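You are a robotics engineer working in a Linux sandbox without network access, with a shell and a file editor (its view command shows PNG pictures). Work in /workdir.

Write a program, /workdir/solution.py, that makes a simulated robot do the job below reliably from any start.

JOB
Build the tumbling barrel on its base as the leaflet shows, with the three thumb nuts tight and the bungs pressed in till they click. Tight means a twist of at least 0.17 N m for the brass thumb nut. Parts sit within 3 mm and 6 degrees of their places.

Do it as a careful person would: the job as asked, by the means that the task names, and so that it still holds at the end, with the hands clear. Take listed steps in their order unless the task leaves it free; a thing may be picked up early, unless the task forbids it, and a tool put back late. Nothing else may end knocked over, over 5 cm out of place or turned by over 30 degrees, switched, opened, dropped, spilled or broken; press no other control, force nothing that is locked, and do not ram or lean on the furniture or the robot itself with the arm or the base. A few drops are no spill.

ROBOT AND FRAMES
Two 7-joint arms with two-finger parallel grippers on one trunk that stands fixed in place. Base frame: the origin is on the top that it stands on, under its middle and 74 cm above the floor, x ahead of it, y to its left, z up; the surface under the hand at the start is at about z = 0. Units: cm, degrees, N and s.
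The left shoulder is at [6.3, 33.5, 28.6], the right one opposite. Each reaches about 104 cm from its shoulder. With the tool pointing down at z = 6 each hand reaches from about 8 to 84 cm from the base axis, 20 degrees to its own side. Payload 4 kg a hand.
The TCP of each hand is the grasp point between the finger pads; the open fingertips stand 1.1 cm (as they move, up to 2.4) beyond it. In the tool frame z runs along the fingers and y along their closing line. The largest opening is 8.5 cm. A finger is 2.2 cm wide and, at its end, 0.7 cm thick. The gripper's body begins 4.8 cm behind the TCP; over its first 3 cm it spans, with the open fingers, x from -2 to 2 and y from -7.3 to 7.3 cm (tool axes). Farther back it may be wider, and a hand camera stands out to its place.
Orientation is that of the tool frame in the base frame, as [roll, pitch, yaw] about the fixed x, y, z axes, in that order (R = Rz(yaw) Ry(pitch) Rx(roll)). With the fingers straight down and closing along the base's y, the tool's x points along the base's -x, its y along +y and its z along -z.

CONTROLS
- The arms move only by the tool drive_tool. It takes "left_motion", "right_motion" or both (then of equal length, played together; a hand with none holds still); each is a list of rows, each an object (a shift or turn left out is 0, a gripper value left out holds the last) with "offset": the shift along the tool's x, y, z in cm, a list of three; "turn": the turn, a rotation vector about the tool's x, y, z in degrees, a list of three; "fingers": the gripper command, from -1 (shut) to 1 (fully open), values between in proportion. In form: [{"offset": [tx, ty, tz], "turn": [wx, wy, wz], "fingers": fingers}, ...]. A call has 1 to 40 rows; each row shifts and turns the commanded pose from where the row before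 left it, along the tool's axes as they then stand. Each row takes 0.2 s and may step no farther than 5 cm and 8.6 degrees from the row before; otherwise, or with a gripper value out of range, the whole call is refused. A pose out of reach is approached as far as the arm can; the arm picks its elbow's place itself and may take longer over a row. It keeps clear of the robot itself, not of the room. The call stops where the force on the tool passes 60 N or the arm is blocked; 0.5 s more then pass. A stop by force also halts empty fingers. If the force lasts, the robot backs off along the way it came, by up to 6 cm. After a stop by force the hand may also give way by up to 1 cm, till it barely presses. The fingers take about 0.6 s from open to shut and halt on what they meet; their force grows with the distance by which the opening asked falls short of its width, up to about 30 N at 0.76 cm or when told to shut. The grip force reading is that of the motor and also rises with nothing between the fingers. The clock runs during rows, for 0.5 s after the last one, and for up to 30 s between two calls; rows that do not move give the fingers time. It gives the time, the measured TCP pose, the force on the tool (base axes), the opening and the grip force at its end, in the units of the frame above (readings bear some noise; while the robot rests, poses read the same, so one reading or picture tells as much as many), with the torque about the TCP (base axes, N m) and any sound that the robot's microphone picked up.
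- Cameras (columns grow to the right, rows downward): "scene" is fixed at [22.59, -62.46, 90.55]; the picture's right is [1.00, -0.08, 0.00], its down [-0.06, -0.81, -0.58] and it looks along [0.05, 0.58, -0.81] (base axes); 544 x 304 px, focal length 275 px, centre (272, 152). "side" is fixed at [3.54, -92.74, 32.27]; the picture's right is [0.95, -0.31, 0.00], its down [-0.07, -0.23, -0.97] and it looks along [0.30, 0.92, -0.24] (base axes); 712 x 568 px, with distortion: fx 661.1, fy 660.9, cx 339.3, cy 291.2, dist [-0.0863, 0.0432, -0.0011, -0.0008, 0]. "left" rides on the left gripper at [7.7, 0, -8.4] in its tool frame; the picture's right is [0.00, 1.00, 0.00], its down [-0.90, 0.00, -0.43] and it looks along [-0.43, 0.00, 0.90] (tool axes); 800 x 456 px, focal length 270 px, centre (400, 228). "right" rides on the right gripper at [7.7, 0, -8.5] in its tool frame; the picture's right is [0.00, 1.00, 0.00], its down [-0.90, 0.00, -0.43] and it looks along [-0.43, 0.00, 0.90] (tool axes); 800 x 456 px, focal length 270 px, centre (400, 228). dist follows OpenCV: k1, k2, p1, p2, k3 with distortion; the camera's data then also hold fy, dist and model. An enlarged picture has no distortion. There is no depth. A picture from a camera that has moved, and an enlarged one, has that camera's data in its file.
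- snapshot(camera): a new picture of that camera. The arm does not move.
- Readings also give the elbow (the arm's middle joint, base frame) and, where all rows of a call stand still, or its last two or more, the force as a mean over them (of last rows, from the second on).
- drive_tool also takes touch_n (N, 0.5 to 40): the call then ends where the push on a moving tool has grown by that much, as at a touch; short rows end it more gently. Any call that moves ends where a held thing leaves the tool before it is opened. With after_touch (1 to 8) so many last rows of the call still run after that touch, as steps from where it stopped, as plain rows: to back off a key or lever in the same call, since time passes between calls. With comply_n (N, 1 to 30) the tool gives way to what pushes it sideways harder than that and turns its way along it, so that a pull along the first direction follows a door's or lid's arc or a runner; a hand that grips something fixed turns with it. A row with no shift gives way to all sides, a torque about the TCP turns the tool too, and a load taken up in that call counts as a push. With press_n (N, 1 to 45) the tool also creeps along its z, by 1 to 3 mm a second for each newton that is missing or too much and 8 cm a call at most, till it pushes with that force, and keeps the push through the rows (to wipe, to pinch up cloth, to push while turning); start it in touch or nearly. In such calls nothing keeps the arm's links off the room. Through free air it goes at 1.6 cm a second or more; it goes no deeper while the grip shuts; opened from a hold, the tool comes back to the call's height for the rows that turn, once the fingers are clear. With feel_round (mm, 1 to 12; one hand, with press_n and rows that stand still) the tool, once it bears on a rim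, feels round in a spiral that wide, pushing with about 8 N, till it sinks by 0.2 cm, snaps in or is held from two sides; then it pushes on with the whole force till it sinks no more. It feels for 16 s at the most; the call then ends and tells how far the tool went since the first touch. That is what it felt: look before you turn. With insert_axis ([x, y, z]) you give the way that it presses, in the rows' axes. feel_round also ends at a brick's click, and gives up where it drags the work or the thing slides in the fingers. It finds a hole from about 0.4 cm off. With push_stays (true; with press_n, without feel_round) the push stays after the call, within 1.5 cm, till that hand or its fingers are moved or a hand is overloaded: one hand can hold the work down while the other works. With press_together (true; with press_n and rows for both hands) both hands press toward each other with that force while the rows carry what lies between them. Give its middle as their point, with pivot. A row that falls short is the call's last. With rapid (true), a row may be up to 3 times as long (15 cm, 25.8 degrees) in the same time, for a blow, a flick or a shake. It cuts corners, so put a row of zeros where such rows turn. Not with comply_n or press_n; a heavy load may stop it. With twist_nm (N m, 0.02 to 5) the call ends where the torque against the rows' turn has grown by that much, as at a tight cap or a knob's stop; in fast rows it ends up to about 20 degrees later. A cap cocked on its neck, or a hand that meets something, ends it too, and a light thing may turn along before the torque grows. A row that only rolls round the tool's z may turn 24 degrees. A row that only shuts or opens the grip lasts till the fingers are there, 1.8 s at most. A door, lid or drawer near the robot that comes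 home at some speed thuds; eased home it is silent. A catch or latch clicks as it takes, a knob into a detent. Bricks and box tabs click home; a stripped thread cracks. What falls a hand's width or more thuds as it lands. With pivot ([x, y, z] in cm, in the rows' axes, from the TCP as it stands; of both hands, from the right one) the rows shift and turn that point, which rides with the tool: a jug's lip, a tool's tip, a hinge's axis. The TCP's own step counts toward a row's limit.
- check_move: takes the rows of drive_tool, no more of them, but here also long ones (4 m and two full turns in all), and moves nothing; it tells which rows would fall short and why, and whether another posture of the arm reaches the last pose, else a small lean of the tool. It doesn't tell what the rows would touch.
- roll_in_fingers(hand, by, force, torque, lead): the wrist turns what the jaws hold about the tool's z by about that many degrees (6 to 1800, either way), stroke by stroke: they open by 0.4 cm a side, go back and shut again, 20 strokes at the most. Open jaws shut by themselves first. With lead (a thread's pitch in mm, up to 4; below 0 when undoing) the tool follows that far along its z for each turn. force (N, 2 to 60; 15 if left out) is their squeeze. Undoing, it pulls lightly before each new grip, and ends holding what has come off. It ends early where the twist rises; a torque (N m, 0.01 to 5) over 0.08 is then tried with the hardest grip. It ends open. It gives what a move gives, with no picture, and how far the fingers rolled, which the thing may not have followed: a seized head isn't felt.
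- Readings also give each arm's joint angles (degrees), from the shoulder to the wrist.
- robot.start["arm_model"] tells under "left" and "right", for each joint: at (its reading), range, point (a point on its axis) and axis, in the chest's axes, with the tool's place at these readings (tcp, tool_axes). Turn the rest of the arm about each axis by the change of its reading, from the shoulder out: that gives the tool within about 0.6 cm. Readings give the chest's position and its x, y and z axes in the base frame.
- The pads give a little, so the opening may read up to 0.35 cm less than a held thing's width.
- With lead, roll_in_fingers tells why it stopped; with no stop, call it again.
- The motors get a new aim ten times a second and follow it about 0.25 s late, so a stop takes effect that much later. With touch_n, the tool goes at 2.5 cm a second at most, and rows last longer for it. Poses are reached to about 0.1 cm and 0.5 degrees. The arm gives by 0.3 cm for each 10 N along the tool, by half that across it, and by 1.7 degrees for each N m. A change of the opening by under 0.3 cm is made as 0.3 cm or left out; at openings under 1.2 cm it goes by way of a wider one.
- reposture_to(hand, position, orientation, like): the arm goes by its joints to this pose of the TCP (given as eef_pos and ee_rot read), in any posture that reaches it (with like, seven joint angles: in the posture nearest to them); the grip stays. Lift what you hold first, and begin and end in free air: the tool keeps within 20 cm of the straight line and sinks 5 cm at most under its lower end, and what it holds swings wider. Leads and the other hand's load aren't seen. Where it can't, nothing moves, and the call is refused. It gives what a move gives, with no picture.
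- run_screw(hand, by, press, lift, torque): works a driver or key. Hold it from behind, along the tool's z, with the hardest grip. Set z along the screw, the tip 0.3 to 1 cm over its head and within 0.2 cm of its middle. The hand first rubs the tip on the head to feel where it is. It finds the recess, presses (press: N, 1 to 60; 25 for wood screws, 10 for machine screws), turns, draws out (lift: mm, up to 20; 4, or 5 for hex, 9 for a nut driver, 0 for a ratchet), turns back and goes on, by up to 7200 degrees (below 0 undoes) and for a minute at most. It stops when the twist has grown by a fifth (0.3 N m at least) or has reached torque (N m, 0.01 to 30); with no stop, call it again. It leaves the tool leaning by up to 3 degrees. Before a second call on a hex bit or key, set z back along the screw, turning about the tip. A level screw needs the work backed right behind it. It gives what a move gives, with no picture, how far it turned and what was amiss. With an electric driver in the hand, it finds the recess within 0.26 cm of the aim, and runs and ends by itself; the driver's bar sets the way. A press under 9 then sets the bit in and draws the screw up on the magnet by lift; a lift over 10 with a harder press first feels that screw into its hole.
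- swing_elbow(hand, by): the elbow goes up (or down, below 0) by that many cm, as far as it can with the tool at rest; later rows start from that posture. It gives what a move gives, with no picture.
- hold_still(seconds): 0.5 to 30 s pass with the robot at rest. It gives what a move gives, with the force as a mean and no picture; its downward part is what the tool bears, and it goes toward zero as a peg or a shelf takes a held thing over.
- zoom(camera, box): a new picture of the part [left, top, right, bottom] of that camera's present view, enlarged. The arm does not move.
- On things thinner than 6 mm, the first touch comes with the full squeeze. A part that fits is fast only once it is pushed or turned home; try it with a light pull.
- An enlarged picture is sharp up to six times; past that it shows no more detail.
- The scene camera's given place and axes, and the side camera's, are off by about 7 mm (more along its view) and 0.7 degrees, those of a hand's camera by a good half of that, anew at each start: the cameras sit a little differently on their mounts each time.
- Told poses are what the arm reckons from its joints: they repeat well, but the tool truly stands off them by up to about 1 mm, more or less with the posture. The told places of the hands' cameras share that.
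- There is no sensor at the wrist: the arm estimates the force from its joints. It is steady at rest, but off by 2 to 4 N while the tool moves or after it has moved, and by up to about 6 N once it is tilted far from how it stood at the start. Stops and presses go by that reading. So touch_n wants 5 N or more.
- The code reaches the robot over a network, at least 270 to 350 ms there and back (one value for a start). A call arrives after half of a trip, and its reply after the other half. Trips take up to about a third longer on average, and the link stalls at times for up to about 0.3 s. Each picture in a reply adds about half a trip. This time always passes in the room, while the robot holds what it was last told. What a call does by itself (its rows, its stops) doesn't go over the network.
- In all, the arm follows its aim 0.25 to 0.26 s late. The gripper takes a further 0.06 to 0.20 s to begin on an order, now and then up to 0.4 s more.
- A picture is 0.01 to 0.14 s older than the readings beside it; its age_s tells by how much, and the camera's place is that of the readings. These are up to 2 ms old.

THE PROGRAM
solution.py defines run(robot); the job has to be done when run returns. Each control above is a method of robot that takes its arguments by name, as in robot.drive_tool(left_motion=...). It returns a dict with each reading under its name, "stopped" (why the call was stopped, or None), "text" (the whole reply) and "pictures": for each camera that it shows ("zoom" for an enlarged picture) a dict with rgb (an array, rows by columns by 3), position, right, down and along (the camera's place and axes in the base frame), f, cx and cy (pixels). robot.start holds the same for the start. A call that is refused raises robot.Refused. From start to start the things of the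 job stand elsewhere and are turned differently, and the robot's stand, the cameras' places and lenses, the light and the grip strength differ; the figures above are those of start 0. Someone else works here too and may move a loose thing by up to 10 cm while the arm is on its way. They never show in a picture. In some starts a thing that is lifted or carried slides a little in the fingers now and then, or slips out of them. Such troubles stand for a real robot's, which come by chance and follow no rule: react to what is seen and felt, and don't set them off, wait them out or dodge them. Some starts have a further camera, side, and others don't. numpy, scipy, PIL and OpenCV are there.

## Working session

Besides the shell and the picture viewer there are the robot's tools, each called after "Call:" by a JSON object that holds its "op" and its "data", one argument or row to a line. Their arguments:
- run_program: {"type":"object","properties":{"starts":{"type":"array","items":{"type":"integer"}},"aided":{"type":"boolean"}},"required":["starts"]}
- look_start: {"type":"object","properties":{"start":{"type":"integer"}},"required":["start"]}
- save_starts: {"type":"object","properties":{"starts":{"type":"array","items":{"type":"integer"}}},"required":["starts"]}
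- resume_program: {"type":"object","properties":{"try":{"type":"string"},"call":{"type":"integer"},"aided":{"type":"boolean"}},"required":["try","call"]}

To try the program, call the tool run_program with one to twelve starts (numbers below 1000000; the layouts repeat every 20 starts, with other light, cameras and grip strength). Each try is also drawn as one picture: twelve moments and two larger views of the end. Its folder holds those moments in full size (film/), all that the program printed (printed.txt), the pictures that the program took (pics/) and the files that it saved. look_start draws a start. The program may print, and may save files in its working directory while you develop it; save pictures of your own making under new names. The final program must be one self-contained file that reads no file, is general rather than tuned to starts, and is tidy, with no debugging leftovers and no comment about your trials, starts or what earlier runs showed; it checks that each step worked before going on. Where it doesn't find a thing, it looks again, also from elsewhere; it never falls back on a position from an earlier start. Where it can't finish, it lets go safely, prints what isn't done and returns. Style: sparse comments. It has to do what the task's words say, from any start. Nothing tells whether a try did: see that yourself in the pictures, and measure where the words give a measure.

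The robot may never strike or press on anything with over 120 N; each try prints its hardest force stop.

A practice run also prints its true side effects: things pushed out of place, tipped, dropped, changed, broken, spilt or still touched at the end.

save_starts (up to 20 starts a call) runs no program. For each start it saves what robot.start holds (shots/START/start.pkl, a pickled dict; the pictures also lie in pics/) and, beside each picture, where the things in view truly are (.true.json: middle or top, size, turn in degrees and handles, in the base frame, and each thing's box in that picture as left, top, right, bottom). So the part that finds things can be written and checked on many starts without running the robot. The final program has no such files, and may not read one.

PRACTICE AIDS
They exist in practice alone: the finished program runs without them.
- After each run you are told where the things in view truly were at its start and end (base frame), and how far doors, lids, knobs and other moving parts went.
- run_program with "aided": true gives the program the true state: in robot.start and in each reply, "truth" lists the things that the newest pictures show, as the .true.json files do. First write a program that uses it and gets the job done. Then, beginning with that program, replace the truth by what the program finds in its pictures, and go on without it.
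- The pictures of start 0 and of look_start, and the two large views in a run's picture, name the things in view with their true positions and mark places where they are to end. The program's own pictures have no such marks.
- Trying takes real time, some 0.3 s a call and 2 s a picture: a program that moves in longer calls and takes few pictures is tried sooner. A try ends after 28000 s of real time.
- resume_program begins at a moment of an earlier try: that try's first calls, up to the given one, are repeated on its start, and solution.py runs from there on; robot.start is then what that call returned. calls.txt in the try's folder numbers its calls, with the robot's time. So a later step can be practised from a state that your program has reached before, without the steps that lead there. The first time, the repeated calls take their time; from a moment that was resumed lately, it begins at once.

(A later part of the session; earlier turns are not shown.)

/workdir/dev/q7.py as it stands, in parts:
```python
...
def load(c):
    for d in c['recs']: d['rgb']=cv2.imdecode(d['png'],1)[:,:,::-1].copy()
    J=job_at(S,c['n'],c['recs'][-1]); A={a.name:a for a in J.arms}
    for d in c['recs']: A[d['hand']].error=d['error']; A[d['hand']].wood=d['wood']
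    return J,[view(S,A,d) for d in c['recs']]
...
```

Call:
{"op": "run_program", "data": {
  "starts": [200,201,202,203,204,205,206,207,208,209],
  "aided": true
}}

```text
start 200: the program ran to its end; ended at 1790 s after 575 calls; force stops 0; side effects: none; picture: runs/042_start200/film.png
truly, at the start (base frame, cm): wooden stave middle [21.5, 18.0, 5.6], turned -90.0 degrees; wooden stave middle [25.5, 18.0, 5.6], turned -90.0 degrees; wooden stave middle [29.5, 18.0, 5.6], turned -90.0 degrees; wooden stave middle [33.5, 18.0, 5.6], turned -90.0 degrees; wooden stave middle [37.5, 18.0, 5.6], turned -90.0 degrees; wooden stave middle [41.5, 18.0, 5.6], turned -90.0 degrees; blue vane middle [21.5, 27.5, 5.5], turned -90.0 degrees; blue vane middle [26.0, 27.5, 5.5], turned -90.0 degrees; blue vane middle [30.5, 27.5, 5.5], turned -90.0 degrees; six-sided axle middle [39.0, 27.5, 7.6], turned -90.0 degrees; spacer tube middle [24.5, 34.4, 5.6], turned -90.0 degrees; spacer tube middle [31.5, 34.4, 5.6], turned -90.0 degrees; spacer tube middle [38.5, 34.4, 5.6], turned -90.0 degrees; green end plate middle [23.4, -25.3, 1.9], turned -86.0 degrees; brass thumb nut middle [54.3, -25.1, 0.8], turned 86.0 degrees; orange bung middle [43.5, -43.7, 1.2], turned 137.0 degrees
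truly, at the end (base frame, cm): wooden stave middle [34.3, -4.9, 5.8], turned -150.0 degrees; wooden stave middle [28.6, -4.9, 5.8], turned 150.0 degrees; wooden stave middle [25.9, 0.0, 5.8], turned 89.0 degrees; wooden stave middle [28.7, 4.8, 5.8], turned 30.0 degrees; wooden stave middle [34.3, 4.8, 5.8], turned -30.0 degrees; wooden stave middle [37.1, -0.1, 5.8], turned -90.0 degrees; blue vane middle [31.5, -3.3, 5.7], turned -91.0 degrees; blue vane middle [34.3, 1.5, 5.7], turned 30.0 degrees; blue vane middle [28.7, 1.5, 5.7], turned -30.0 degrees; six-sided axle middle [31.5, -0.1, 7.8], turned 179.0 degrees; spacer tube middle [31.6, 8.4, 5.8], turned -15.0 degrees; spacer tube middle [38.9, -4.4, 5.8], turned -121.0 degrees; spacer tube middle [24.1, -4.3, 5.8], turned 120.0 degrees; green end plate middle [31.5, -0.1, 11.9], turned -90.0 degrees; brass thumb nut middle [38.8, -4.4, 12.4], turned 111.0 degrees; orange bung middle [28.4, -2.0, 12.1], turned 113.0 degrees
The barrel is built.

start 201: the program ran to its end; ended at 1727 s after 574 calls; force stops 0; side effects: none; picture: runs/042_start201/film.png
truly, at the start (base frame, cm): wooden stave middle [26.5, -12.0, 5.6], turned -90.0 degrees; wooden stave middle [30.5, -12.0, 5.6], turned -90.0 degrees; wooden stave middle [34.5, -12.0, 5.6], turned -90.0 degrees; wooden stave middle [38.5, -12.0, 5.6], turned -90.0 degrees; wooden stave middle [42.5, -12.0, 5.6], turned -90.0 degrees; wooden stave middle [46.5, -12.0, 5.6], turned -90.0 degrees; blue vane middle [26.5, -2.5, 5.5], turned -90.0 degrees; blue vane middle [31.0, -2.5, 5.5], turned -90.0 degrees; blue vane middle [35.5, -2.5, 5.5], turned -90.0 degrees; six-sided axle middle [44.0, -2.5, 7.6], turned -90.0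 degrees; spacer tube middle [29.5, 4.4, 5.6], turned -90.0 degrees; spacer tube middle [36.5, 4.4, 5.6], turned -90.0 degrees; spacer tube middle [43.5, 4.4, 5.6], turned -90.0 degrees; green end plate middle [22.4, -56.3, 1.9], turned -65.0 degrees; brass thumb nut middle [39.7, -68.5, 0.8], turned 93.0 degrees; orange bung middle [61.4, -57.0, 1.2], turned 146.0 degrees
truly, at the end (base frame, cm): wooden stave middle [39.2, -34.9, 5.8], turned -150.0 degrees; wooden stave middle [33.7, -34.8, 5.8], turned 149.0 degrees; wooden stave middle [30.9, -30.0, 5.8], turned 90.0 degrees; wooden stave middle [33.7, -25.2, 5.8], turned 30.0 degrees; wooden stave middle [39.3, -25.1, 5.8], turned -31.0 degrees; wooden stave middle [42.1, -30.1, 5.8], turned -90.0 degrees; blue vane middle [36.5, -33.2, 5.7], turned 90.0 degrees; blue vane middle [33.7, -28.4, 5.7], turned 150.0 degrees; blue vane middle [39.3, -28.4, 5.7], turned -150.0 degrees; six-sided axle middle [36.5, -30.0, 7.8], turned -120.0 degrees; spacer tube middle [43.9, -34.3, 5.8], turned -180.0 degrees; spacer tube middle [29.2, -34.2, 5.8], turned -105.0 degrees; spacer tube middle [36.6, -21.5, 5.8], turned -45.0 degrees; green end plate middle [36.5, -29.9, 11.9], turned 30.0 degrees; brass thumb nut middle [29.1, -34.2, 12.4], turned -167.0 degrees; orange bung middle [36.5, -26.3, 12.1], turned -73.0 degrees
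The barrel is built.

start 202: the program ran to its end; ended at 1848 s after 615 calls; force stops 0; side effects: none; picture: runs/042_start202/film.png
truly, at the start (base frame, cm): wooden stave middle [21.5, -47.0, 5.6], turned -90.0 degrees; wooden stave middle [25.5, -47.0, 5.6], turned -90.0 degrees; wooden stave middle [29.5, -47.0, 5.6], turned -90.0 degrees; wooden stave middle [33.5, -47.0, 5.6], turned -90.0 degrees; wooden stave middle [37.5, -47.0, 5.6], turned -90.0 degrees; wooden stave middle [41.5, -47.0, 5.6], turned -90.0 degrees; blue vane middle [21.5, -37.5, 5.5], turned -90.0 degrees; blue vane middle [26.0, -37.5, 5.5], turned -90.0 degrees; blue vane middle [30.5, -37.5, 5.5], turned -90.0 degrees; six-sided axle middle [39.0, -37.5, 7.6], turned -90.0 degrees; spacer tube middle [24.5, -30.6, 5.6], turned -90.0 degrees; spacer tube middle [31.5, -30.6, 5.6], turned -90.0 degrees; spacer tube middle [38.5, -30.6, 5.6], turned -90.0 degrees; green end plate middle [10.8, -92.5, 1.9], turned -129.0 degrees; brass thumb nut middle [29.5, -89.3, 0.8], turned -61.0 degrees; orange bung middle [45.8, -92.9, 1.2], turned -83.0 degrees
truly, at the end (base frame, cm): wooden stave middle [36.8, -64.8, 5.8], turned -90.0 degrees; wooden stave middle [34.1, -69.6, 5.8], turned -150.0 degrees; wooden stave middle [28.4, -69.7, 5.8], turned 150.0 degrees; wooden stave middle [25.7, -64.8, 5.8], turned 90.0 degrees; wooden stave middle [28.5, -60.0, 5.8], turned 30.0 degrees; wooden stave middle [34.1, -60.0, 5.8], turned -30.0 degrees; blue vane middle [34.0, -63.2, 5.7], turned 30.0 degrees; blue vane middle [28.5, -63.2, 5.7], turned 150.0 degrees; blue vane middle [31.3, -68.0, 5.7], turned -90.0 degrees; six-sided axle middle [31.3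, -64.8, 7.8], turned 120.0 degrees; spacer tube middle [31.2, -56.3, 5.8], turned -16.0 degrees; spacer tube middle [38.6, -69.1, 5.8], turned -118.0 degrees; spacer tube middle [23.9, -69.0, 5.8], turned 178.0 degrees; green end plate middle [31.2, -64.8, 11.9], turned -91.0 degrees; brass thumb nut middle [31.3, -56.3, 12.4], turned 12.0 degrees; orange bung middle [28.1, -66.6, 12.2], turned 175.0 degrees
stave: it slipped out of the fingers
The barrel is built.

start 203: the program ran to its end; ended at 2320 s after 765 calls; force stops 0; side effects: none; picture: runs/042_start203/film.png
truly, at the start (base frame, cm): wooden stave middle [21.5, 8.0, 5.6], turned -90.0 degrees; wooden stave middle [25.5, 8.0, 5.6], turned -90.0 degrees; wooden stave middle [29.5, 8.0, 5.6], turned -90.0 degrees; wooden stave middle [33.5, 8.0, 5.6], turned -90.0 degrees; wooden stave middle [37.5, 8.0, 5.6], turned -90.0 degrees; wooden stave middle [41.5, 8.0, 5.6], turned -90.0 degrees; blue vane middle [21.5, 17.5, 5.5], turned -90.0 degrees; blue vane middle [26.0, 17.5, 5.5], turned -90.0 degrees; blue vane middle [30.5, 17.5, 5.5], turned -90.0 degrees; six-sided axle middle [39.0, 17.5, 7.6], turned -90.0 degrees; spacer tube middle [24.5, 24.4, 5.6], turned -90.0 degrees; spacer tube middle [31.5, 24.4, 5.6], turned -90.0 degrees; spacer tube middle [38.5, 24.4, 5.6], turned -90.0 degrees; green end plate middle [22.9, -33.0, 1.9], turned -98.0 degrees; brass thumb nut middle [39.6, -32.8, 0.9], turned -135.0 degrees; orange bung middle [44.7, -13.0, 1.2], turned -123.0 degrees
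truly, at the end (base frame, cm): wooden stave middle [34.3, -14.8, 5.8], turned -150.0 degrees; wooden stave middle [28.6, -14.8, 5.8], turned 149.0 degrees; wooden stave middle [25.8, -9.9, 5.8], turned 89.0 degrees; wooden stave middle [28.7, -5.2, 5.8], turned 30.0 degrees; wooden stave middle [34.2, -5.2, 5.8], turned -30.0 degrees; wooden stave middle [37.1, -10.0, 5.8], turned -90.0 degrees; blue vane middle [28.7, -8.4, 5.7], turned -30.0 degrees; six-sided axle middle [31.4, -10.0, 7.8], turned -120.0 degrees; spacer tube middle [31.5, -1.5, 5.8], turned 7.0 degrees; spacer tube middle [38.8, -14.3, 5.8], turned -31.0 degrees; spacer tube middle [24.1, -14.2, 5.8], turned -150.0 degrees; green end plate middle [31.5, -10.0, 11.9], turned -91.0 degrees; brass thumb nut middle [38.8, -14.3, 12.4], turned -45.0 degrees; orange bung middle [34.6, -11.9, 12.1], turned 178.0 degrees; brass thumb nut middle [31.5, -1.5, 12.4], turned 147.0 degrees; orange bung middle [28.4, -11.8, 12.1], turned -28.0 degrees
vane: it slipped out of the fingers
stave: it slipped out of the fingers
plate: it slipped out of the fingers
The barrel is built.

start 204: the program ran to its end; ended at 1720 s after 537 calls; force stops 0; side effects: none; picture: runs/042_start204/film.png
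truly, at the start (base frame, cm): wooden stave middle [21.5, -7.0, 5.6], turned -90.0 degrees; wooden stave middle [25.5, -7.0, 5.6], turned -90.0 degrees; wooden stave middle [29.5, -7.0, 5.6], turned -90.0 degrees; wooden stave middle [33.5, -7.0, 5.6], turned -90.0 degrees; wooden stave middle [37.5, -7.0, 5.6], turned -90.0 degrees; wooden stave middle [41.5, -7.0, 5.6], turned -90.0 degrees; blue vane middle [21.5, 2.5, 5.5], turned -90.0 degrees; blue vane middle [26.0, 2.5, 5.5], turned -90.0 degrees; blue vane middle [30.5, 2.5, 5.5], turned -90.0 degrees; six-sided axle middle [39.0, 2.5, 7.6], turned -90.0 degrees; spacer tube middle [24.5, 9.4, 5.6], turned -90.0 degrees; spacer tube middle [31.5, 9.4, 5.6], turned -90.0 degrees; spacer tube middle [38.5, 9.4, 5.6], turned -90.0 degrees; green end plate middle [16.9, -52.2, 1.9], turned 20.0 degrees; brass thumb nut middle [32.9, -58.7, 0.8], turned 126.0 degrees; orange bung middle [60.2, -65.8, 1.2], turned 62.0 degrees
truly, at the end (base frame, cm): wooden stave middle [34.0, -30.1, 5.8], turned -152.0 degrees; wooden stave middle [28.4, -29.9, 5.8], turned 148.0 degrees; wooden stave middle [25.8, -25.0, 5.8], turned 88.0 degrees; wooden stave middle [28.8, -20.2, 5.8], turned 28.0 degrees; wooden stave middle [34.4, -20.4, 5.8], turned -33.0 degrees; wooden stave middle [37.0, -25.4, 5.8], turned -92.0 degrees; blue vane middle [31.3, -28.4, 5.7], turned 88.0 degrees; blue vane middle [28.7, -23.5, 5.7], turned -32.0 degrees; blue vane middle [34.2, -23.7, 5.7], turned 28.0 degrees; six-sided axle middle [31.4, -25.2, 7.8], turned -122.0 degrees; spacer tube middle [38.6, -29.7, 5.8], turned 178.0 degrees; spacer tube middle [23.9, -29.2, 5.8], turned -122.0 degrees; spacer tube middle [31.7, -16.7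, 5.8], turned -62.0 degrees; green end plate middle [31.4, -25.1, 11.9], turned 28.0 degrees; brass thumb nut middle [38.6, -29.7, 12.4], turned -81.0 degrees; orange bung middle [31.5, -21.5, 12.1], turned -143.0 degrees
The barrel is built.

start 205: the program ran to its end; ended at 793 s after 292 calls; force stops 0; side effects: none; picture: runs/042_start205/film.png
truly, at the start (base frame, cm): wooden stave middle [26.5, 18.0, 5.6], turned -90.0 degrees; wooden stave middle [30.5, 18.0, 5.6], turned -90.0 degrees; wooden stave middle [34.5, 18.0, 5.6], turned -90.0 degrees; wooden stave middle [38.5, 18.0, 5.6], turned -90.0 degrees; wooden stave middle [42.5, 18.0, 5.6], turned -90.0 degrees; wooden stave middle [46.5, 18.0, 5.6], turned -90.0 degrees; blue vane middle [26.5, 27.5, 5.5], turned -90.0 degrees; blue vane middle [31.0, 27.5, 5.5], turned -90.0 degrees; blue vane middle [35.5, 27.5, 5.5], turned -90.0 degrees; six-sided axle middle [44.0, 27.5, 7.6], turned -90.0 degrees; spacer tube middle [29.5, 34.4, 5.6], turned -90.0 degrees; spacer tube middle [36.5, 34.4, 5.6], turned -90.0 degrees; spacer tube middle [43.5, 34.4, 5.6], turned -90.0 degrees; green end plate middle [27.0, -23.6, 1.9], turned 176.0 degrees; brass thumb nut middle [63.0, -27.1, 0.8], turned 7.0 degrees; orange bung middle [49.7, 1.0, 1.2], turned -91.0 degrees
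truly, at the end (base frame, cm): wooden stave middle [26.5, 18.0, 5.6], turned -90.0 degrees; wooden stave middle [30.5, 18.0, 5.6], turned -90.0 degrees; wooden stave middle [34.5, 18.0, 5.6], turned -90.0 degrees; wooden stave middle [38.5, 18.0, 5.6], turned -90.0 degrees; wooden stave middle [42.5, 18.0, 5.6], turned -90.0 degrees; wooden stave middle [46.5, 18.0, 5.6], turned -90.0 degrees; blue vane middle [16.5, 10.0, 4.9], turned 30.0 degrees; blue vane middle [31.0, 27.5, 5.5], turned -90.0 degrees; blue vane middle [35.5, 27.5, 5.5], turned -90.0 degrees; six-sided axle middle [33.5, 0.4, 7.8], turned -162.0 degrees; spacer tube middle [29.5, 34.4, 5.6], turned -90.0 degrees; spacer tube middle [36.5, 34.4, 5.6], turned -90.0 degrees; spacer tube middle [43.5, 34.4, 5.6], turned -90.0 degrees; green end plate middle [27.0, -23.6, 1.9], turned 176.0 degrees; brass thumb nut middle [63.0, -27.1, 0.8], turned 7.0 degrees; orange bung middle [49.7, 1.0, 1.2], turned -91.0 degrees
vane: it slipped out of the fingers
vane: the base has moved
vane: the base has moved
vane: the base has moved
vane: the base has moved
vane: the base has moved
vane: the base has moved
vane: it slipped out of the fingers
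vane: the base has moved
vane: the base has moved
vane: the base has moved
vane: the base has moved
Stopped: a vane could not be mounted.
Not mounted: vane, vane, vane, stave, stave, stave, stave, stave, stave, tube, tube, tube, plate, nut, nut, nut, bung, bung, bung.

start 206: the program ran to its end; ended at 1911 s after 616 calls; force stops 0; side effects: none; picture: runs/042_start206/film.png
truly, at the start (base frame, cm): wooden stave middle [26.5, 8.0, 5.6], turned -90.0 degrees; wooden stave middle [30.5, 8.0, 5.6], turned -90.0 degrees; wooden stave middle [34.5, 8.0, 5.6], turned -90.0 degrees; wooden stave middle [38.5, 8.0, 5.6], turned -90.0 degrees; wooden stave middle [42.5, 8.0, 5.6], turned -90.0 degrees; wooden stave middle [46.5, 8.0, 5.6], turned -90.0 degrees; blue vane middle [26.5, 17.5, 5.5], turned -90.0 degrees; blue vane middle [31.0, 17.5, 5.5], turned -90.0 degrees; blue vane middle [35.5, 17.5, 5.5], turned -90.0 degrees; six-sided axle middle [44.0, 17.5, 7.6], turned -90.0 degrees; spacer tube middle [29.5, 24.4, 5.6], turned -90.0 degrees; spacer tube middle [36.5, 24.4, 5.6], turned -90.0 degrees; spacer tube middle [43.5, 24.4, 5.6], turned -90.0 degrees; green end plate middle [23.0, -31.4, 1.9], turned 3.0 degrees; brass thumb nut middle [60.3, -43.8, 0.8], turned 153.0 degrees; orange bung middle [56.5, -56.5, 1.2], turned 33.0 degrees
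truly, at the end (base frame, cm): wooden stave middle [39.2, -15.0, 5.8], turned -151.0 degrees; wooden stave middle [33.7, -14.9, 5.8], turned 150.0 degrees; wooden stave middle [30.9, -10.0, 5.8], turned 89.0 degrees; wooden stave middle [33.9, -5.2, 5.8], turned 29.0 degrees; wooden stave middle [39.4, -5.3, 5.8], turned -31.0 degrees; wooden stave middle [42.1, -10.2, 5.8], turned -91.0 degrees; blue vane middle [36.5, -13.3, 5.7], turned -91.0 degrees; blue vane middle [33.8, -8.5, 5.7], turned -30.0 degrees; blue vane middle [39.3, -8.5, 5.7], turned 29.0 degrees; six-sided axle middle [36.5, -10.1, 7.8], turned -121.0 degrees; spacer tube middle [43.9, -14.4, 5.8], turned -55.0 degrees; spacer tube middle [29.1, -14.3, 5.8], turned 59.0 degrees; spacer tube middle [36.6, -1.6, 5.8], turned -91.0 degrees; green end plate middle [36.6, -10.2, 11.9], turned 29.0 degrees; brass thumb nut middle [36.6, -1.6, 12.4], turned -35.0 degrees; orange bung middle [36.6, -6.6, 12.1], turned 169.0 degrees
nut: it slipped out of the fingers
The barrel is built.

start 207: the program ran to its end; ended at 1628 s after 524 calls; force stops 0; side effects: none; picture: runs/042_start207/film.png
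truly, at the start (base frame, cm): wooden stave middle [26.5, -2.0, 5.6], turned -90.0 degrees; wooden stave middle [30.5, -2.0, 5.6], turned -90.0 degrees; wooden stave middle [34.5, -2.0, 5.6], turned -90.0 degrees; wooden stave middle [38.5, -2.0, 5.6], turned -90.0 degrees; wooden stave middle [42.5, -2.0, 5.6], turned -90.0 degrees; wooden stave middle [46.5, -2.0, 5.6], turned -90.0 degrees; blue vane middle [26.5, 7.5, 5.5], turned -90.0 degrees; blue vane middle [31.0, 7.5, 5.5], turned -90.0 degrees; blue vane middle [35.5, 7.5, 5.5], turned -90.0 degrees; six-sided axle middle [44.0, 7.5, 7.6], turned -90.0 degrees; spacer tube middle [29.5, 14.4, 5.6], turned -90.0 degrees; spacer tube middle [36.5, 14.4, 5.6], turned -90.0 degrees; spacer tube middle [43.5, 14.4, 5.6], turned -90.0 degrees; green end plate middle [25.6, -44.6, 1.9], turned -10.0 degrees; brass thumb nut middle [53.3, -53.4, 0.8], turned -54.0 degrees; orange bung middle [49.3, -31.0, 1.4], turned 0.0 degrees
truly, at the end (base frame, cm): wooden stave middle [39.3, -24.9, 5.8], turned -150.0 degrees; wooden stave middle [33.7, -24.9, 5.8], turned 150.0 degrees; wooden stave middle [30.9, -20.1, 5.8], turned 90.0 degrees; wooden stave middle [33.8, -15.2, 5.8], turned 30.0 degrees; wooden stave middle [39.4, -15.3, 5.8], turned -30.0 degrees; wooden stave middle [42.1, -20.1, 5.8], turned -91.0 degrees; blue vane middle [36.5, -23.3, 5.7], turned -90.0 degrees; blue vane middle [33.8, -18.5, 5.7], turned -30.0 degrees; blue vane middle [39.3, -18.5, 5.7], turned 30.0 degrees; six-sided axle middle [36.5, -20.1, 7.8], turned -60.0 degrees; spacer tube middle [43.8, -24.4, 5.8], turned 179.0 degrees; spacer tube middle [29.1, -24.3, 5.8], turned -120.0 degrees; spacer tube middle [36.5,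 -11.6, 5.8], turned -45.0 degrees; green end plate middle [36.4, -20.1, 11.9], turned 29.0 degrees; brass thumb nut middle [29.1, -24.3, 12.4], turned -6.0 degrees; orange bung middle [36.5, -16.5, 12.1], turned 154.0 degrees
The barrel is built.

start 208: the program ran to its end; ended at 1701 s after 532 calls; force stops 0; side effects: none; picture: runs/042_start208/film.png
truly, at the start (base frame, cm): wooden stave middle [21.5, 8.0, 5.6], turned -90.0 degrees; wooden stave middle [25.5, 8.0, 5.6], turned -90.0 degrees; wooden stave middle [29.5, 8.0, 5.6], turned -90.0 degrees; wooden stave middle [33.5, 8.0, 5.6], turned -90.0 degrees; wooden stave middle [37.5, 8.0, 5.6], turned -90.0 degrees; wooden stave middle [41.5, 8.0, 5.6], turned -90.0 degrees; blue vane middle [21.5, 17.5, 5.5], turned -90.0 degrees; blue vane middle [26.0, 17.5, 5.5], turned -90.0 degrees; blue vane middle [30.5, 17.5, 5.5], turned -90.0 degrees; six-sided axle middle [39.0, 17.5, 7.6], turned -90.0 degrees; spacer tube middle [24.5, 24.4, 5.6], turned -90.0 degrees; spacer tube middle [31.5, 24.4, 5.6], turned -90.0 degrees; spacer tube middle [38.5, 24.4, 5.6], turned -90.0 degrees; green end plate middle [26.8, -33.1, 1.9], turned 97.0 degrees; brass thumb nut middle [51.1, -35.2, 0.8], turned 47.0 degrees; orange bung middle [47.6, -55.5, 1.2], turned -34.0 degrees
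truly, at the end (base frame, cm): wooden stave middle [34.2, -15.0, 5.8], turned -151.0 degrees; wooden stave middle [28.5, -14.9, 5.8], turned 149.0 degrees; wooden stave middle [25.8, -10.0, 5.8], turned 89.0 degrees; wooden stave middle [28.7, -5.3, 5.8], turned 29.0 degrees; wooden stave middle [34.2, -5.4, 5.8], turned -31.0 degrees; wooden stave middle [37.0, -10.2, 5.8], turned -91.0 degrees; blue vane middle [34.2, -8.6, 5.7], turned 29.0 degrees; blue vane middle [31.4, -13.3, 5.7], turned -91.0 degrees; blue vane middle [28.7, -8.5, 5.7], turned -31.0 degrees; six-sided axle middle [31.4, -10.1, 7.8], turned -121.0 degrees; spacer tube middle [31.6, -1.7, 5.8], turned -1.0 degrees; spacer tube middle [38.7, -14.5, 5.8], turned -49.0 degrees; spacer tube middle [24.0, -14.2, 5.8], turned -167.0 degrees; green end plate middle [31.4, -10.3, 11.9], turned 149.0 degrees; brass thumb nut middle [31.6, -1.6, 12.4], turned -154.0 degrees; orange bung middle [31.5, -6.7, 12.1], turned 101.0 degrees
The barrel is built.

start 209: the program ran to its end; ended at 1776 s after 556 calls; force stops 0; side effects: none; picture: runs/042_start209/film.png
truly, at the start (base frame, cm): wooden stave middle [21.5, -7.0, 5.6], turned -90.0 degrees; wooden stave middle [25.5, -7.0, 5.6], turned -90.0 degrees; wooden stave middle [29.5, -7.0, 5.6], turned -90.0 degrees; wooden stave middle [33.5, -7.0, 5.6], turned -90.0 degrees; wooden stave middle [37.5, -7.0, 5.6], turned -90.0 degrees; wooden stave middle [41.5, -7.0, 5.6], turned -90.0 degrees; blue vane middle [21.5, 2.5, 5.5], turned -90.0 degrees; blue vane middle [26.0, 2.5, 5.5], turned -90.0 degrees; blue vane middle [30.5, 2.5, 5.5], turned -90.0 degrees; six-sided axle middle [39.0, 2.5, 7.6], turned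 -90.0 degrees; spacer tube middle [24.5, 9.4, 5.6], turned -90.0 degrees; spacer tube middle [31.5, 9.4, 5.6], turned -90.0 degrees; spacer tube middle [38.5, 9.4, 5.6], turned -90.0 degrees; green end plate middle [15.6, -52.0, 1.9], turned 63.0 degrees; brass thumb nut middle [35.6, -47.7, 0.8], turned 175.0 degrees; orange bung middle [58.1, -60.5, 1.2], turned 1.0 degrees
truly, at the end (base frame, cm): wooden stave middle [34.1, -29.9, 5.8], turned -150.0 degrees; wooden stave middle [28.6, -29.8, 5.8], turned 149.0 degrees; wooden stave middle [25.9, -24.9, 5.8], turned 90.0 degrees; wooden stave middle [28.7, -20.1, 5.8], turned 30.0 degrees; wooden stave middle [34.3, -20.1, 5.8], turned -30.0 degrees; wooden stave middle [37.0, -25.0, 5.8], turned -90.0 degrees; blue vane middle [31.4, -28.2, 5.7], turned 90.0 degrees; blue vane middle [28.7, -23.4, 5.7], turned -30.0 degrees; blue vane middle [34.2, -23.4, 5.7], turned 30.0 degrees; six-sided axle middle [31.4, -24.9, 7.8], turned -120.0 degrees; spacer tube middle [38.7, -29.2, 5.8], turned 104.0 degrees; spacer tube middle [24.0, -29.1, 5.8], turned -120.0 degrees; spacer tube middle [31.5, -16.5, 5.8], turned 15.0 degrees; green end plate middle [31.5, -25.0, 11.9], turned 150.0 degrees; brass thumb nut middle [38.8, -29.3, 12.4], turned -37.0 degrees; orange bung middle [31.5, -21.4, 12.1], turned 111.0 degrees
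nut: it has moved
The barrel is built.
```

```bash
cd /workdir; grep -n "=====\|!!!" runs/042_start205/log.txt | head -12; sed -n 50,125p runs/042_start205/log.txt | cut -c1-280
```

```text
30:===== mount axle [0.  0.  0.8] yaw 0.0 lean 0.0 cpu 13
66:===== mount vane [2.81 1.62 0.8 ] yaw 30.0 lean 0.0 cpu 17
76:!!! insert Setback it slipped out of the fingers
169:!!! insert Setback the base has moved
177:!!! insert Setback the base has moved
185:!!! insert Setback the base has moved
215:!!! insert Setback the base has moved
223:!!! insert Setback the base has moved
231:!!! insert Setback the base has moved
257:!!! insert Setback it slipped out of the fingers
306:!!! insert Setback the base has moved
314:!!! insert Setback the base has moved
  watch off [ 0.05 -0.07  1.94] rot [-0.28 -0.09  0.19]
  #46 120 l drive 7 {'touch_n': 10} [36.45 -0.09 11.61] [ 179.7   -0.1 -120.3] F [0.9 0.7 0.1] op 1.6 q [  8  56 -72 100  56  70  24] ['stopped in row 7 (left hand): the force on the tool changed by as much as was asked; the commanded pose now li'] stopped in row 7 (left hand): t
> settle [0.  0.  0.8] yaw 0.0 lean 0.0 cpu 16
    best [47] watch axle 0.71 [0.71] [36.43  0.05  0.77] yaw -0.3 lean 0.3 moved [ 0.04  0.05 -0.06] ERR [-0.04  0.04 -0.03] tilt 0
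    best [47] watch base 0.84 [0.84 0.84] [36.46  0.07 -0.  ] yaw 0.0 lean 0.0 moved [-0.02  0.   -0.  ] 
  watch off [-0.03 -0.03 -0.03] rot [ 0.09  0.24 -0.3 ]
  #48 123 l drive 1  [36.39 -0.01 11.64] [ 179.7   -0.1 -120.3] F [ 1.6  0.5 -0.2] op 2.28 q [  8  56 -72 100  56  70  24]  
> check axle [0.  0.  0.8] yaw 0.0 lean 0.0 cpu 17
  #49 124 l drive 3  [36.43 -0.07 13.64] [ 179.7   -0.1 -120.3] F [-1.4  1.4  1. ] op 2.28 q [  7  54 -74  99  54  72  26]  
  #50 125 l drive 2  [36.41 -0.05 19.19] [ 179.8   -0.1 -120.3] F [1.2 0.3 1.4] op 2.28 q [  6  50 -78  94  50  78  29]  
    best [51] check base 0.84 [0.84 0.84] [36.48  0.1  -0.02] yaw 0.0 lean 0.0 moved [ 0.03  0.03 -0.02] 
    fit [51] check axle 0.68 [36.44  0.06  0.8 ] yaw 0.1 lean 0.1 moved [-0.05 -0.04  0.  ] ERR [-0.07  0.04  0.  ] tilt 0
  #52 128 l drive 2  [36.43 -0.01 21.17] [ 179.8   -0.1 -120.3] F [0.6 0.7 2.4] op 2.28 q [  6  48 -79  92  48  80  30]  
  #53 128 l drive 1  [36.38  0.01 22.02] [ 179.7   -0.1 -120.3] F [0.9 0.2 1.7] op 2.28 q [  6  48 -79  92  47  81  31]  
  #54 130 l drive 2  [36.42 -0.07 27.1 ] [ 179.8   -0.1 -120.3] F [ 1.  -1.2  1.1] op 2.28 q [  5  45 -82  86  44  88  34]  
  #55 134 l repos 0  [36.4   0.02 26.98] [ 179.9    0.3 -120.1] F [0.9 0.4 0.7] op 2.28 q [46 21 -2 87  1 72 72]  
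===== mount vane [2.81 1.62 0.8 ] yaw 30.0 lean 0.0 cpu 17
> take vane [26.51 27.58  0.59] yaw 90.0 lean 0.1 left [-0.25 -0.    8.53] yaw 180.0 lean 170.0   cpu 18
  #56 138 l drive 11  [26.53 27.34 15.25] [180.   10.1 -90. ] F [-0.5 -0.5  1.5] op 2.01 q [ 34   5   7 137  12  44  53]  
    best [57] take vane 0.81 [0.81 0.79] [26.5  27.47  0.59] yaw 90.0 lean 0.0 moved [-0.01 -0.11 -0.01] ERR [-0.   -0.03 -0.01] tilt 0
  #58 142 l drive 14 {'touch_n': 10} [26.49 27.19  9.08] [-179.9    9.9  -90. ] F [ 0.7 -0.9  1.2] op 2.01 q [ 37  16  10 143  14  26  51]  
    best [59] take vane 0.73 [0.73 0.87] [26.48 27.55  0.58] yaw 90.0 lean 0.2 moved [-0.02  0.08 -0.01] ERR [-0.02  0.07 -0.02] tilt 0
  #60 144 l drive 1  [26.51 27.17  9.1 ] [-179.8    9.8  -90. ] F [ 0.9 -0.6  1.2] op 0.48 q [ 37  16  10 143  14  26  51]  
  #61 147 l drive 6 {'touch_n': np.float64(13.2)} [26.47 27.17 11.59] [-179.8    9.8  -90. ] F [-1.7 -0.5  0.2] op 0.51 q [ 36  11   9 141  13  33  52]  
> insert [2.81 1.62 0.8 ] yaw 30.0 lean 0.0 cpu 18
  #62 152 l drive 21  [39.29  7.13 27.53] [178.2   7.1  11.1] F [ 1.  -1.1  0.8] op 0.0 q [ 42  20  13  89 -11  76 -38] ['heard: thud', 'stopped in row 18 (left hand): the held thing left the tool; the commanded pose is now the measured one'] stopped in row 18 (left hand): the he
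!!! insert Setback it slipped out of the fingers
> search vane [39.19  6.99  4.  ] cpu 19
  #63 155 l drive 5  [39.17  7.04 24.03] [180.    0.   30.2] F [ 0.3  0.1 -1.2] op 8.53 q [ 50  19  17  97  -6  65 -62]  
  #65 160 l drive 18  [39.23  7.03 23.95] [-179.9    0.   -90. ] F [-0.1  0.   1.4] op 8.53 q [32 19 -9 96  3 65 49]  
  #67 163 l drive 11  [45.09  3.52 22.8 ] [-179.9   20.   -30. ] F [-1.2  2.5  2.2] op 8.53 q [39 43  7 60 -6 97 -3]  
  #69 168 l drive 18  [33.19  3.56 22.83] [-179.8   20.1 -149.9] F [ 0.3 -1.3 -0.1] op 8.53 q [ 49  18 -17 105  29  63  70]  
    best [64, 66, 68, 70] search vane 0.65 [0.65 0.65 0.65 0.65 0.65 0.65] [53.26  8.36  1.97] yaw -118.6 lean 90.2 moved [ 0.06 -0.02  0.08] ERR [-0.01  0.13 -0.05] tilt 90
> examine vane [53.26  8.36  1.97] yaw -118.6 lean 90.2 cpu 39
  #71 191 l drive 11  [48.33  8.98 15.88] [-180.     0.   -90.1] F [-0.4 -1.8  0.7] op 8.53 q [25 33 -7 91  5 57 57]  
  #73 196 l drive 18  [48.35  8.93 15.92] [179.9   0.   30.2] F [-1.   1.3  0.1] op 8.53 q [ 46  34  26  92 -16  58 -46]  
    best [72, 74] examine vane 0.78 [0.78 0.78 0.78] [53.26  8.33  1.92] yaw -26.1 lean 89.7 moved [ 0.01 -0.03 -0.06] ERR [-0.    0.09 -0.06] tilt 90
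  -> examine True cpu 40
> restage vane [53.26  8.33  1.92] yaw -26.1 lean 89.7 [39.29  1.72  0.8 ] yaw 30.0 lean 0.0 cpu 40
> take vane [53.26  8.33  1.92] yaw -26.1 lean 89.7 left [3.34 0.   6.33] yaw 180.0 lean 75.0   cpu 42
  #76 204 l drive 9  [46.96  9.04  8.77] [-180.    15.5   -6.6] F [ 0.5 -1.   3.6] op 1.63 q [ 33  46  12  82 -14  68 -10]  
    best [77] take vane 0.86 [0.86 0.86] [53.3   8.3   1.92] yaw -30.8 lean 89.7 moved [ 0.04 -0.03  0.  ] ERR [ 0.03  0.06 -0.06] tilt 90
  #78 207 l drive 8 {'touch_n': 10} [47.07  8.95  5.31] [-180.    15.4   -6.5] F [-0.3  1.2  1.1] op 1.63 q [ 33  49  11  83 -15  64 -10]  
    best [79] take vane 0.90 [0.9  0.91] [53.31  8.28  1.92] yaw -24.3 lean 89.6 moved [ 0.01 -0.02  0.  ] ERR [ 0.04  0.05 -0.05] tilt 90
  #80 209 l drive 1  [47.08  8.95  5.32] [-180.    15.4   -6.5] F [-0.1  1.   1.1] op 0.48 q [ 33  49  11  83 -15  64 -10]  
  #81 211 l drive 6 {'touch_n': np.float64(13.1)} [47.01  8.94  7.82] [-180.    15.4   -6.5] F [-1.   2.3 -0.7] op 0.48 q [ 33  47  12  82 -14  67 -10]  
> put_down  cpu 43
  #82 219 l drive 20  [ 13.54 -11.57  15.43] [-180.   -74.9   30. ] F [ 0.6 -2.2 -1.7] op 0.48 q [ 102   68  -12   64   51  115 -152]  
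    best [83] put_down vane 0.81 [0.81 0.81 0.82 0.82] [16.55 -9.84 21.75] yaw -149.9 lean 179.7 moved [ 0.08  0.02 -0.06] ERR [0.13 0.06 0.15] tilt 0
  #84 226 l drive 24 {'touch_n': 6} [ 13.45 -11.72   4.27] [-179.5  -75.4   29.6] F [ 1.2 -3.  -0.7] op 0.48 q [ 103   81  -10   57   50  111 -156]  
    best [85] put_down vane 0.79 [0.79 0.79 0.8  0.8 ] [16.4  -9.98 10.63] yaw -149.9 lean 179.7 moved [ 0.05  0.02 -0.04] ERR [0.11 0.14 0.13] tilt 1
  #86 229 l drive 4 {'touch_n': 6} [ 13.57 -11.68   3.6 ] [-179.6  -75.3   29.2] F [ 1.2 -2.1 -0.1] op 0.48 q [ 103   82   -9   57   50  110 -156] ['stopped in row 4 (left hand): the force on the tool changed by as much as was asked; the commanded pose now li'] stopped in row 4 (
  #87 230 l drive 1  [ 13.57 -11.68   3.59] [-179.6  -75.3   29.2] F [ 1.  -2.6 -1.2] op 1.19 q [ 103   82   -9   57   50  110 -156]  
  #88 231 l drive 2  [ 13.56 -11.67   5.59] [-179.7  -75.2   29.2] F [ 1.2 -3.7 -2.2] op 1.19 q [ 103   79   -9   59   50  110 -155]  
  #89 233 l drive 4  [ 13.54 -11.68  19.07] [-179.5  -75.2   29.1] F [-1.2 -2.6 -3.5] op 1.19 q [ 102   65  -11   65   52  117 -149] ["left hand out of reach, approached as far as the arm can: row 4 (row 4: the arm would meet the robot's body; s"] 
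  -> restage True cpu 46
> examine vane [ 16.51 -10.04   9.91] yaw -150.4 lean 179.8 cpu 46
  #90 237 l drive 13  [16.6  -9.96 21.79] [179.8   0.2   0.3] F [0.4 0.2 1.8] op 8.53 q [ 54  27 -33  94  15  64 -91]  
  #92 243 l drive 22  [16.6  -9.98 21.7 ] [-179.8   -0.1 -149.9] F [ 0.3 -1.6  0.8] op 8.53 q [ 35  42 -72  94  41  75  36]  
    best [91, 93] examine vane 0.39 [0.28 0.36 0.39] [ 15.15 -10.38  10.13] yaw -141.8 lean 172.2 moved [-1.36 -0.34  0.22] 
  #94 248 l drive 14  [ 18.77 -13.79  21.02] [-179.9   19.8  -59.7] F [0.1 0.6 0.5] op 8.53 q [ 53  50 -44  63  22  95 -32]  
    best [91, 93, 95] examine vane 0.35 [0.28 0.3  0.35] [16.2  -9.57  9.87] yaw -142.0 lean 178.0 moved [-0.31  0.47 -0.04] 
  #96 253 l drive 18  [18.82 -6.2  20.97] [179.8  20.2  60.1] F [0.1 1.  0.8] op 8.53 q [  38   16  -25  113  -15   42 -112]  
    best [91, 93, 95, 97] examine vane 0.33 [0.23 0.27 0.33] [16.2  -9.57  9.83] yaw -141.7 lean 178.1 moved [-0.32  0.47 -0.08] 
  -> examine False cpu 48
> search vane [ 16.52 -10.02   5.01] cpu 48
  #98 258 l drive 11  [ 16.59 -10.03  24.93] [179.8   0.2   0.2] F [ 1.3 -0.2  0.2] op 8.53 q [ 53  25 -33  90  14  69 -89]  
  #100 264 l drive 22  [ 16.57 -10.06  24.9 ] [-179.6    0.  -149.9] F [-0.3  0.2  0.9] op 8.53 q [ 35  38 -70  90  37  78  40]  
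  #102 268 l drive 14  [ 19.97 -15.92  23.78] [-179.9   19.9  -59.7] F [-0.6  0.7  3. ] op 8.53 q [ 56  51 -41  52  21 103 -28]  
  #104 273 l drive 18  [20.02 -4.02 23.72] [179.7  20.2  60.3] F [ 1.4 -1.1  0.9] op 8.53 q [  35   12  -24  112  -18   48 -107]  
    best [99, 101, 103, 105] search vane 0.72 [0.72 0.72 0.72 0.72 0.72 0.72] [ 16.52 -10.13   0.26] yaw 37.7 lean 90.1 moved [ 6.02 -7.76  0.07] ERR [ 0.02  0.05 -0.05] tilt 90
> examine vane [ 16.52 -10.13   0.26] yaw 37.7 lean 90.1 cpu 65
  #106 293 l drive 11  [13.51 -6.29 12.33] [179.8  -0.2   0.1] F [0.9 1.3 2.3] op 8.53 q [ 60  29 -27 110  19  45 -97]  
  #108 299 l drive 22  [13.6  -6.24 12.3 ] [-179.7   -0.1 -149.9] F [ 0.2 -0.2  0.4] op 8.53 q [ 38  45 -66 110  49  59  24]  
    best [107, 109] examine vane 0.74 [0.74 0.74 0.74] [ 16.54 -10.11   0.13] yaw 38.1 lean 89.5 moved [ 0.03  0.01 -0.13] ERR [ 0.02  0.04 -0.12] tilt 90
  -> examine True cpu 67
```

View /workdir/runs/042_start205/film.png

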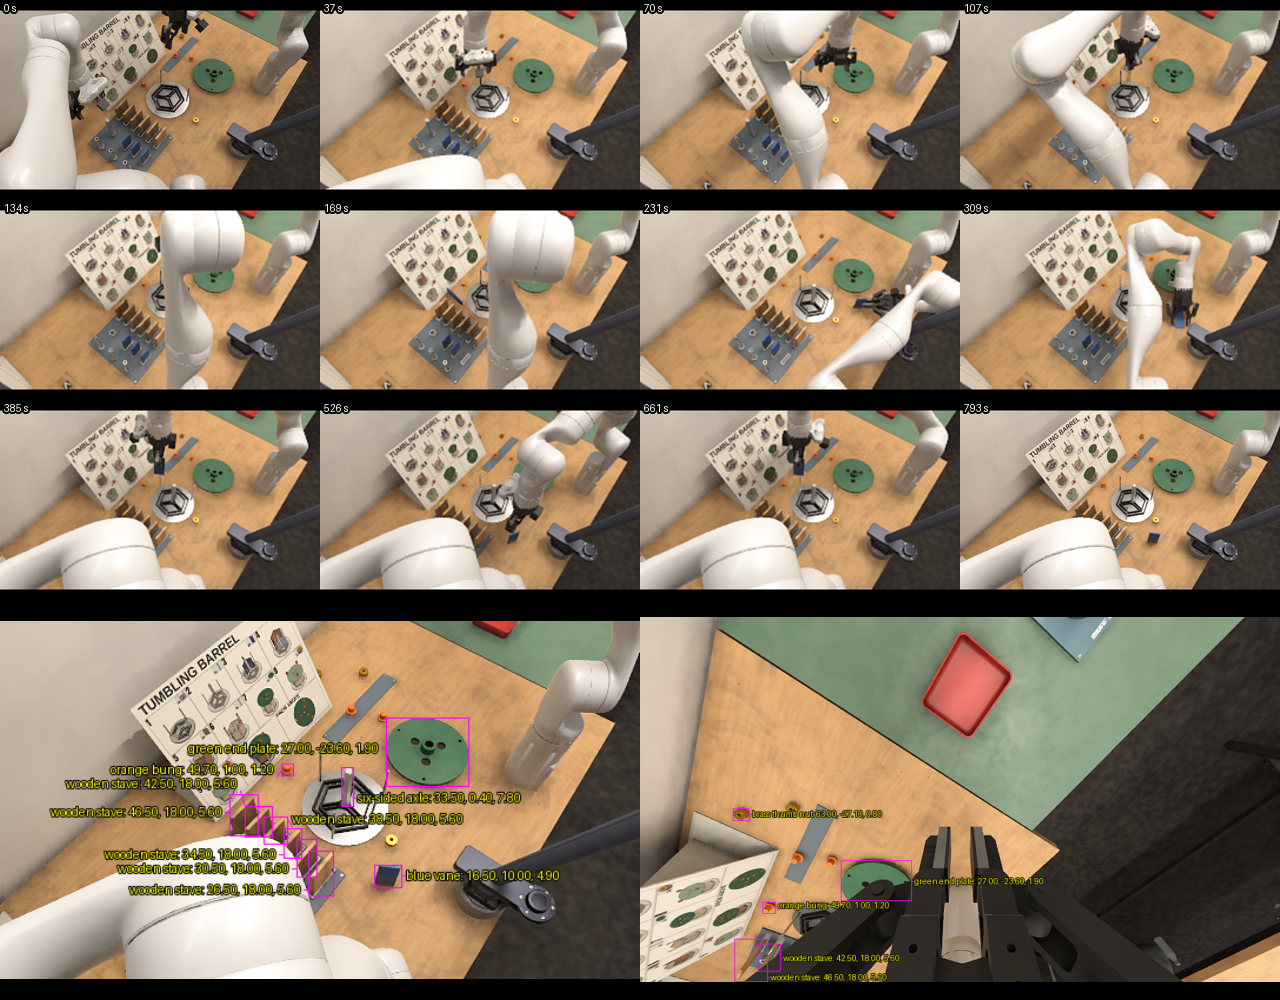

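```bash
cd /workdir; cat dev/data.py | head -60; cat > tmp/t.py <<'EOF'
import pickle,sys,numpy as np
f=open('runs/042_start205/views.pkl','rb')
while True:
    try: d=pickle.load(f)
    except EOFError: break
    if 55<d['call']<135: print(d['call'], d['tag'], [(t['centre'],t.get('turn')) for t in d['truth'] or [] if 'axle' in t['name']])
EOF
python3 tmp/t.py
```

```text
import pickle,glob,sys,numpy as np,cv2
sys.path.insert(0,'/workdir')
np.set_printoptions(suppress=True,precision=2,linewidth=200)
def recs(run):
    out=[]
    with open(glob.glob('/workdir/runs/'+run)[0]+'/views.pkl','rb') as f:
        while True:
            try: d=pickle.load(f)
            except EOFError: break
            d['rgb']=cv2.imdecode(d['png'],1)[:,:,::-1].copy(); out.append(d)
    return out
def module(*names):
    import types
    src=''.join(open(f).read() for f in sorted(glob.glob('/workdir/dev/src/*.py')))
    open('/workdir/tmp/_mod.py','w').write(src)
    m=types.ModuleType('m'); exec(compile(src,'/workdir/tmp/_mod.py','exec'),m.__dict__); return m
class Rb: pass
def arms(S,n=0):
    r=Rb(); r.start=pickle.load(open(f'/workdir/shots/{n%20}/start.pkl','rb'))
    return {h:S.Arm(r,h) for h in ('left','right')}
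def view(S,A,d):
    a=A[d['hand']]; a.opening=d['opening']; v=S.View(a,d); v.rec=d; return v
def grid(ims,cols,out,scale=1):
    ims=[cv2.resize(np.clip(i,0,255).astype(np.uint8),None,fx=scale,fy=scale,interpolation=cv2.INTER_AREA if scale<1 else cv2.INTER_CUBIC) for i in ims]
    h=max(i.shape[0] for i in ims); w=max(i.shape[1] for i in ims)
    M=np.zeros(((len(ims)+cols-1)//cols*h,cols*w,3),np.uint8)
    for k,i in enumerate(ims): M[k//cols*h:k//cols*h+i.shape[0],k%cols*w:k%cols*w+i.shape[1]]=i if i.ndim==3 else i[...,None]
    cv2.imwrite('/workdir/tmp/'+out,M[:,:,::-1])
LAY={0:(0,0),1:(5,-30),2:(0,-65),3:(0,-10),4:(0,-25),5:(5,0),6:(5,-10),7:(5,-20),8:(0,-10),9:(0,-25),10:(5,-5),11:(5,0),12:(5,-10),13:(5,10),14:(5,-20),15:(5,-10),16:(-5,-10),17:(5,-10),18:(0,-25),19:(5,-10)}
def trueB(n): return np.array([31.5+LAY[n%20][0],LAY[n%20][1],0.])
def draw(v,things,others=(),col=(0,255,0),im=None):
    im=np.clip(v.rgb,0,255).astype(np.uint8).copy() if im is None else im
    for t in things:
        p,d=v.outline(t,[o for o in others if o is not t])
        for x,y in v.project(p@t.T[:3,:3].T+t.T[:3,3]): cv2.circle(im,(int(x*16),int(y*16)),20,col,-1,cv2.LINE_AA,4)
    return im
def kinds(S): return {k.name:k for k in vars(S).values() if isinstance(k,S.Kind)}
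def things(S,l):
    K=kinds(S); K['mast']=K['shoulder']=K['column']; K['fittings']=K['strip']; return [S.Thing(K[n],T) for n,T in l]
def job_at(S,n,rec):
    r=Rb(); r.start=pickle.load(open(f'/workdir/shots/{n%20}/start.pkl','rb')); J=S.Job(r)
    for k in ('fixed','built','loose'): setattr(J,k,things(S,rec['world'][k]))
    J.base=J.built[0]; J.rack=next(t for t in J.fixed if t.kind is S.RACK); J.station=J.rack.T@S.shift(y=-18); J.arm=next(a for a in J.arms if a.name==rec['hand'])
    J.able=[a for a in J.arms if S.apart(J.base.T,S.shift(*a.shoulder))<74]
    J.arm.T=J.arm.aim=rec['T']; J.arm.error=rec['error']; J.arm.wood=rec['wood']; J.arm.opening=rec['opening']; J.arm.q=J.arm.joints(rec['T'])
    return J
def fits(run):
    out=[]
    with open(glob.glob('/workdir/runs/'+run)[0]+'/fits.pkl','rb') as f:
        while True:
            try: out.append(pickle.load(f))
            except EOFError: return out
def some(run,calls):
    """Only the views of these calls."""
    out={}
    with open(glob.glob('/workdir/runs/'+run)[0]+'/views.pkl','rb') as f:
        while len(out)<len(set(calls)):
            try: d=pickle.load(f)
            except EOFError: break
            if d['call'] in calls: d['rgb']=cv2.imdecode(d['png'],1)[:,:,::-1].copy(); out[d['call']]=d
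57 take [([36.5, 0.0, 7.8], None)]
59 take [([36.5, 0.0, 7.8], None)]
64 search [([36.5, 0.0, 7.8], None)]
66 search [([36.5, 0.0, 7.8], None)]
68 search [([36.5, 0.0, 7.8], None)]
70 search [([36.5, 0.0, 7.8], None)]
72 examine [([36.5, 0.0, 7.8], None)]
74 examine [([36.5, 0.0, 7.8], None)]
75 examine [([36.5, 0.0, 7.8], None)]
77 take [([36.5, 0.0, 7.8], None)]
79 take [([36.5, 0.0, 7.8], None)]
83 put_down [([33.5, 0.4, 7.8], None)]
85 put_down [([33.5, 0.4, 7.8], None)]
91 examine [([33.5, 0.4, 7.8], None)]
93 examine [([33.5, 0.4, 7.8], None)]
95 examine [([33.5, 0.4, 7.8], None)]
97 examine [([33.5, 0.4, 7.8], None)]
99 search [([33.5, 0.4, 7.8], None)]
101 search [([33.5, 0.4, 7.8], None)]
103 search [([33.5, 0.4, 7.8], None)]
105 search [([33.5, 0.4, 7.8], None)]
107 examine [([33.5, 0.4, 7.8], None)]
109 examine [([33.5, 0.4, 7.8], None)]
110 examine [([33.5, 0.4, 7.8], None)]
112 take [([33.5, 0.4, 7.8], None)]
114 take [([33.5, 0.4, 7.8], None)]
119 put_down [([33.5, 0.4, 7.8], None)]
121 put_down [([33.5, 0.4, 7.8], None)]
129 examine [([33.5, 0.4, 7.8], None)]
131 examine [([33.5, 0.4, 7.8], None)]
132 examine [([33.5, 0.4, 7.8], None)]
```

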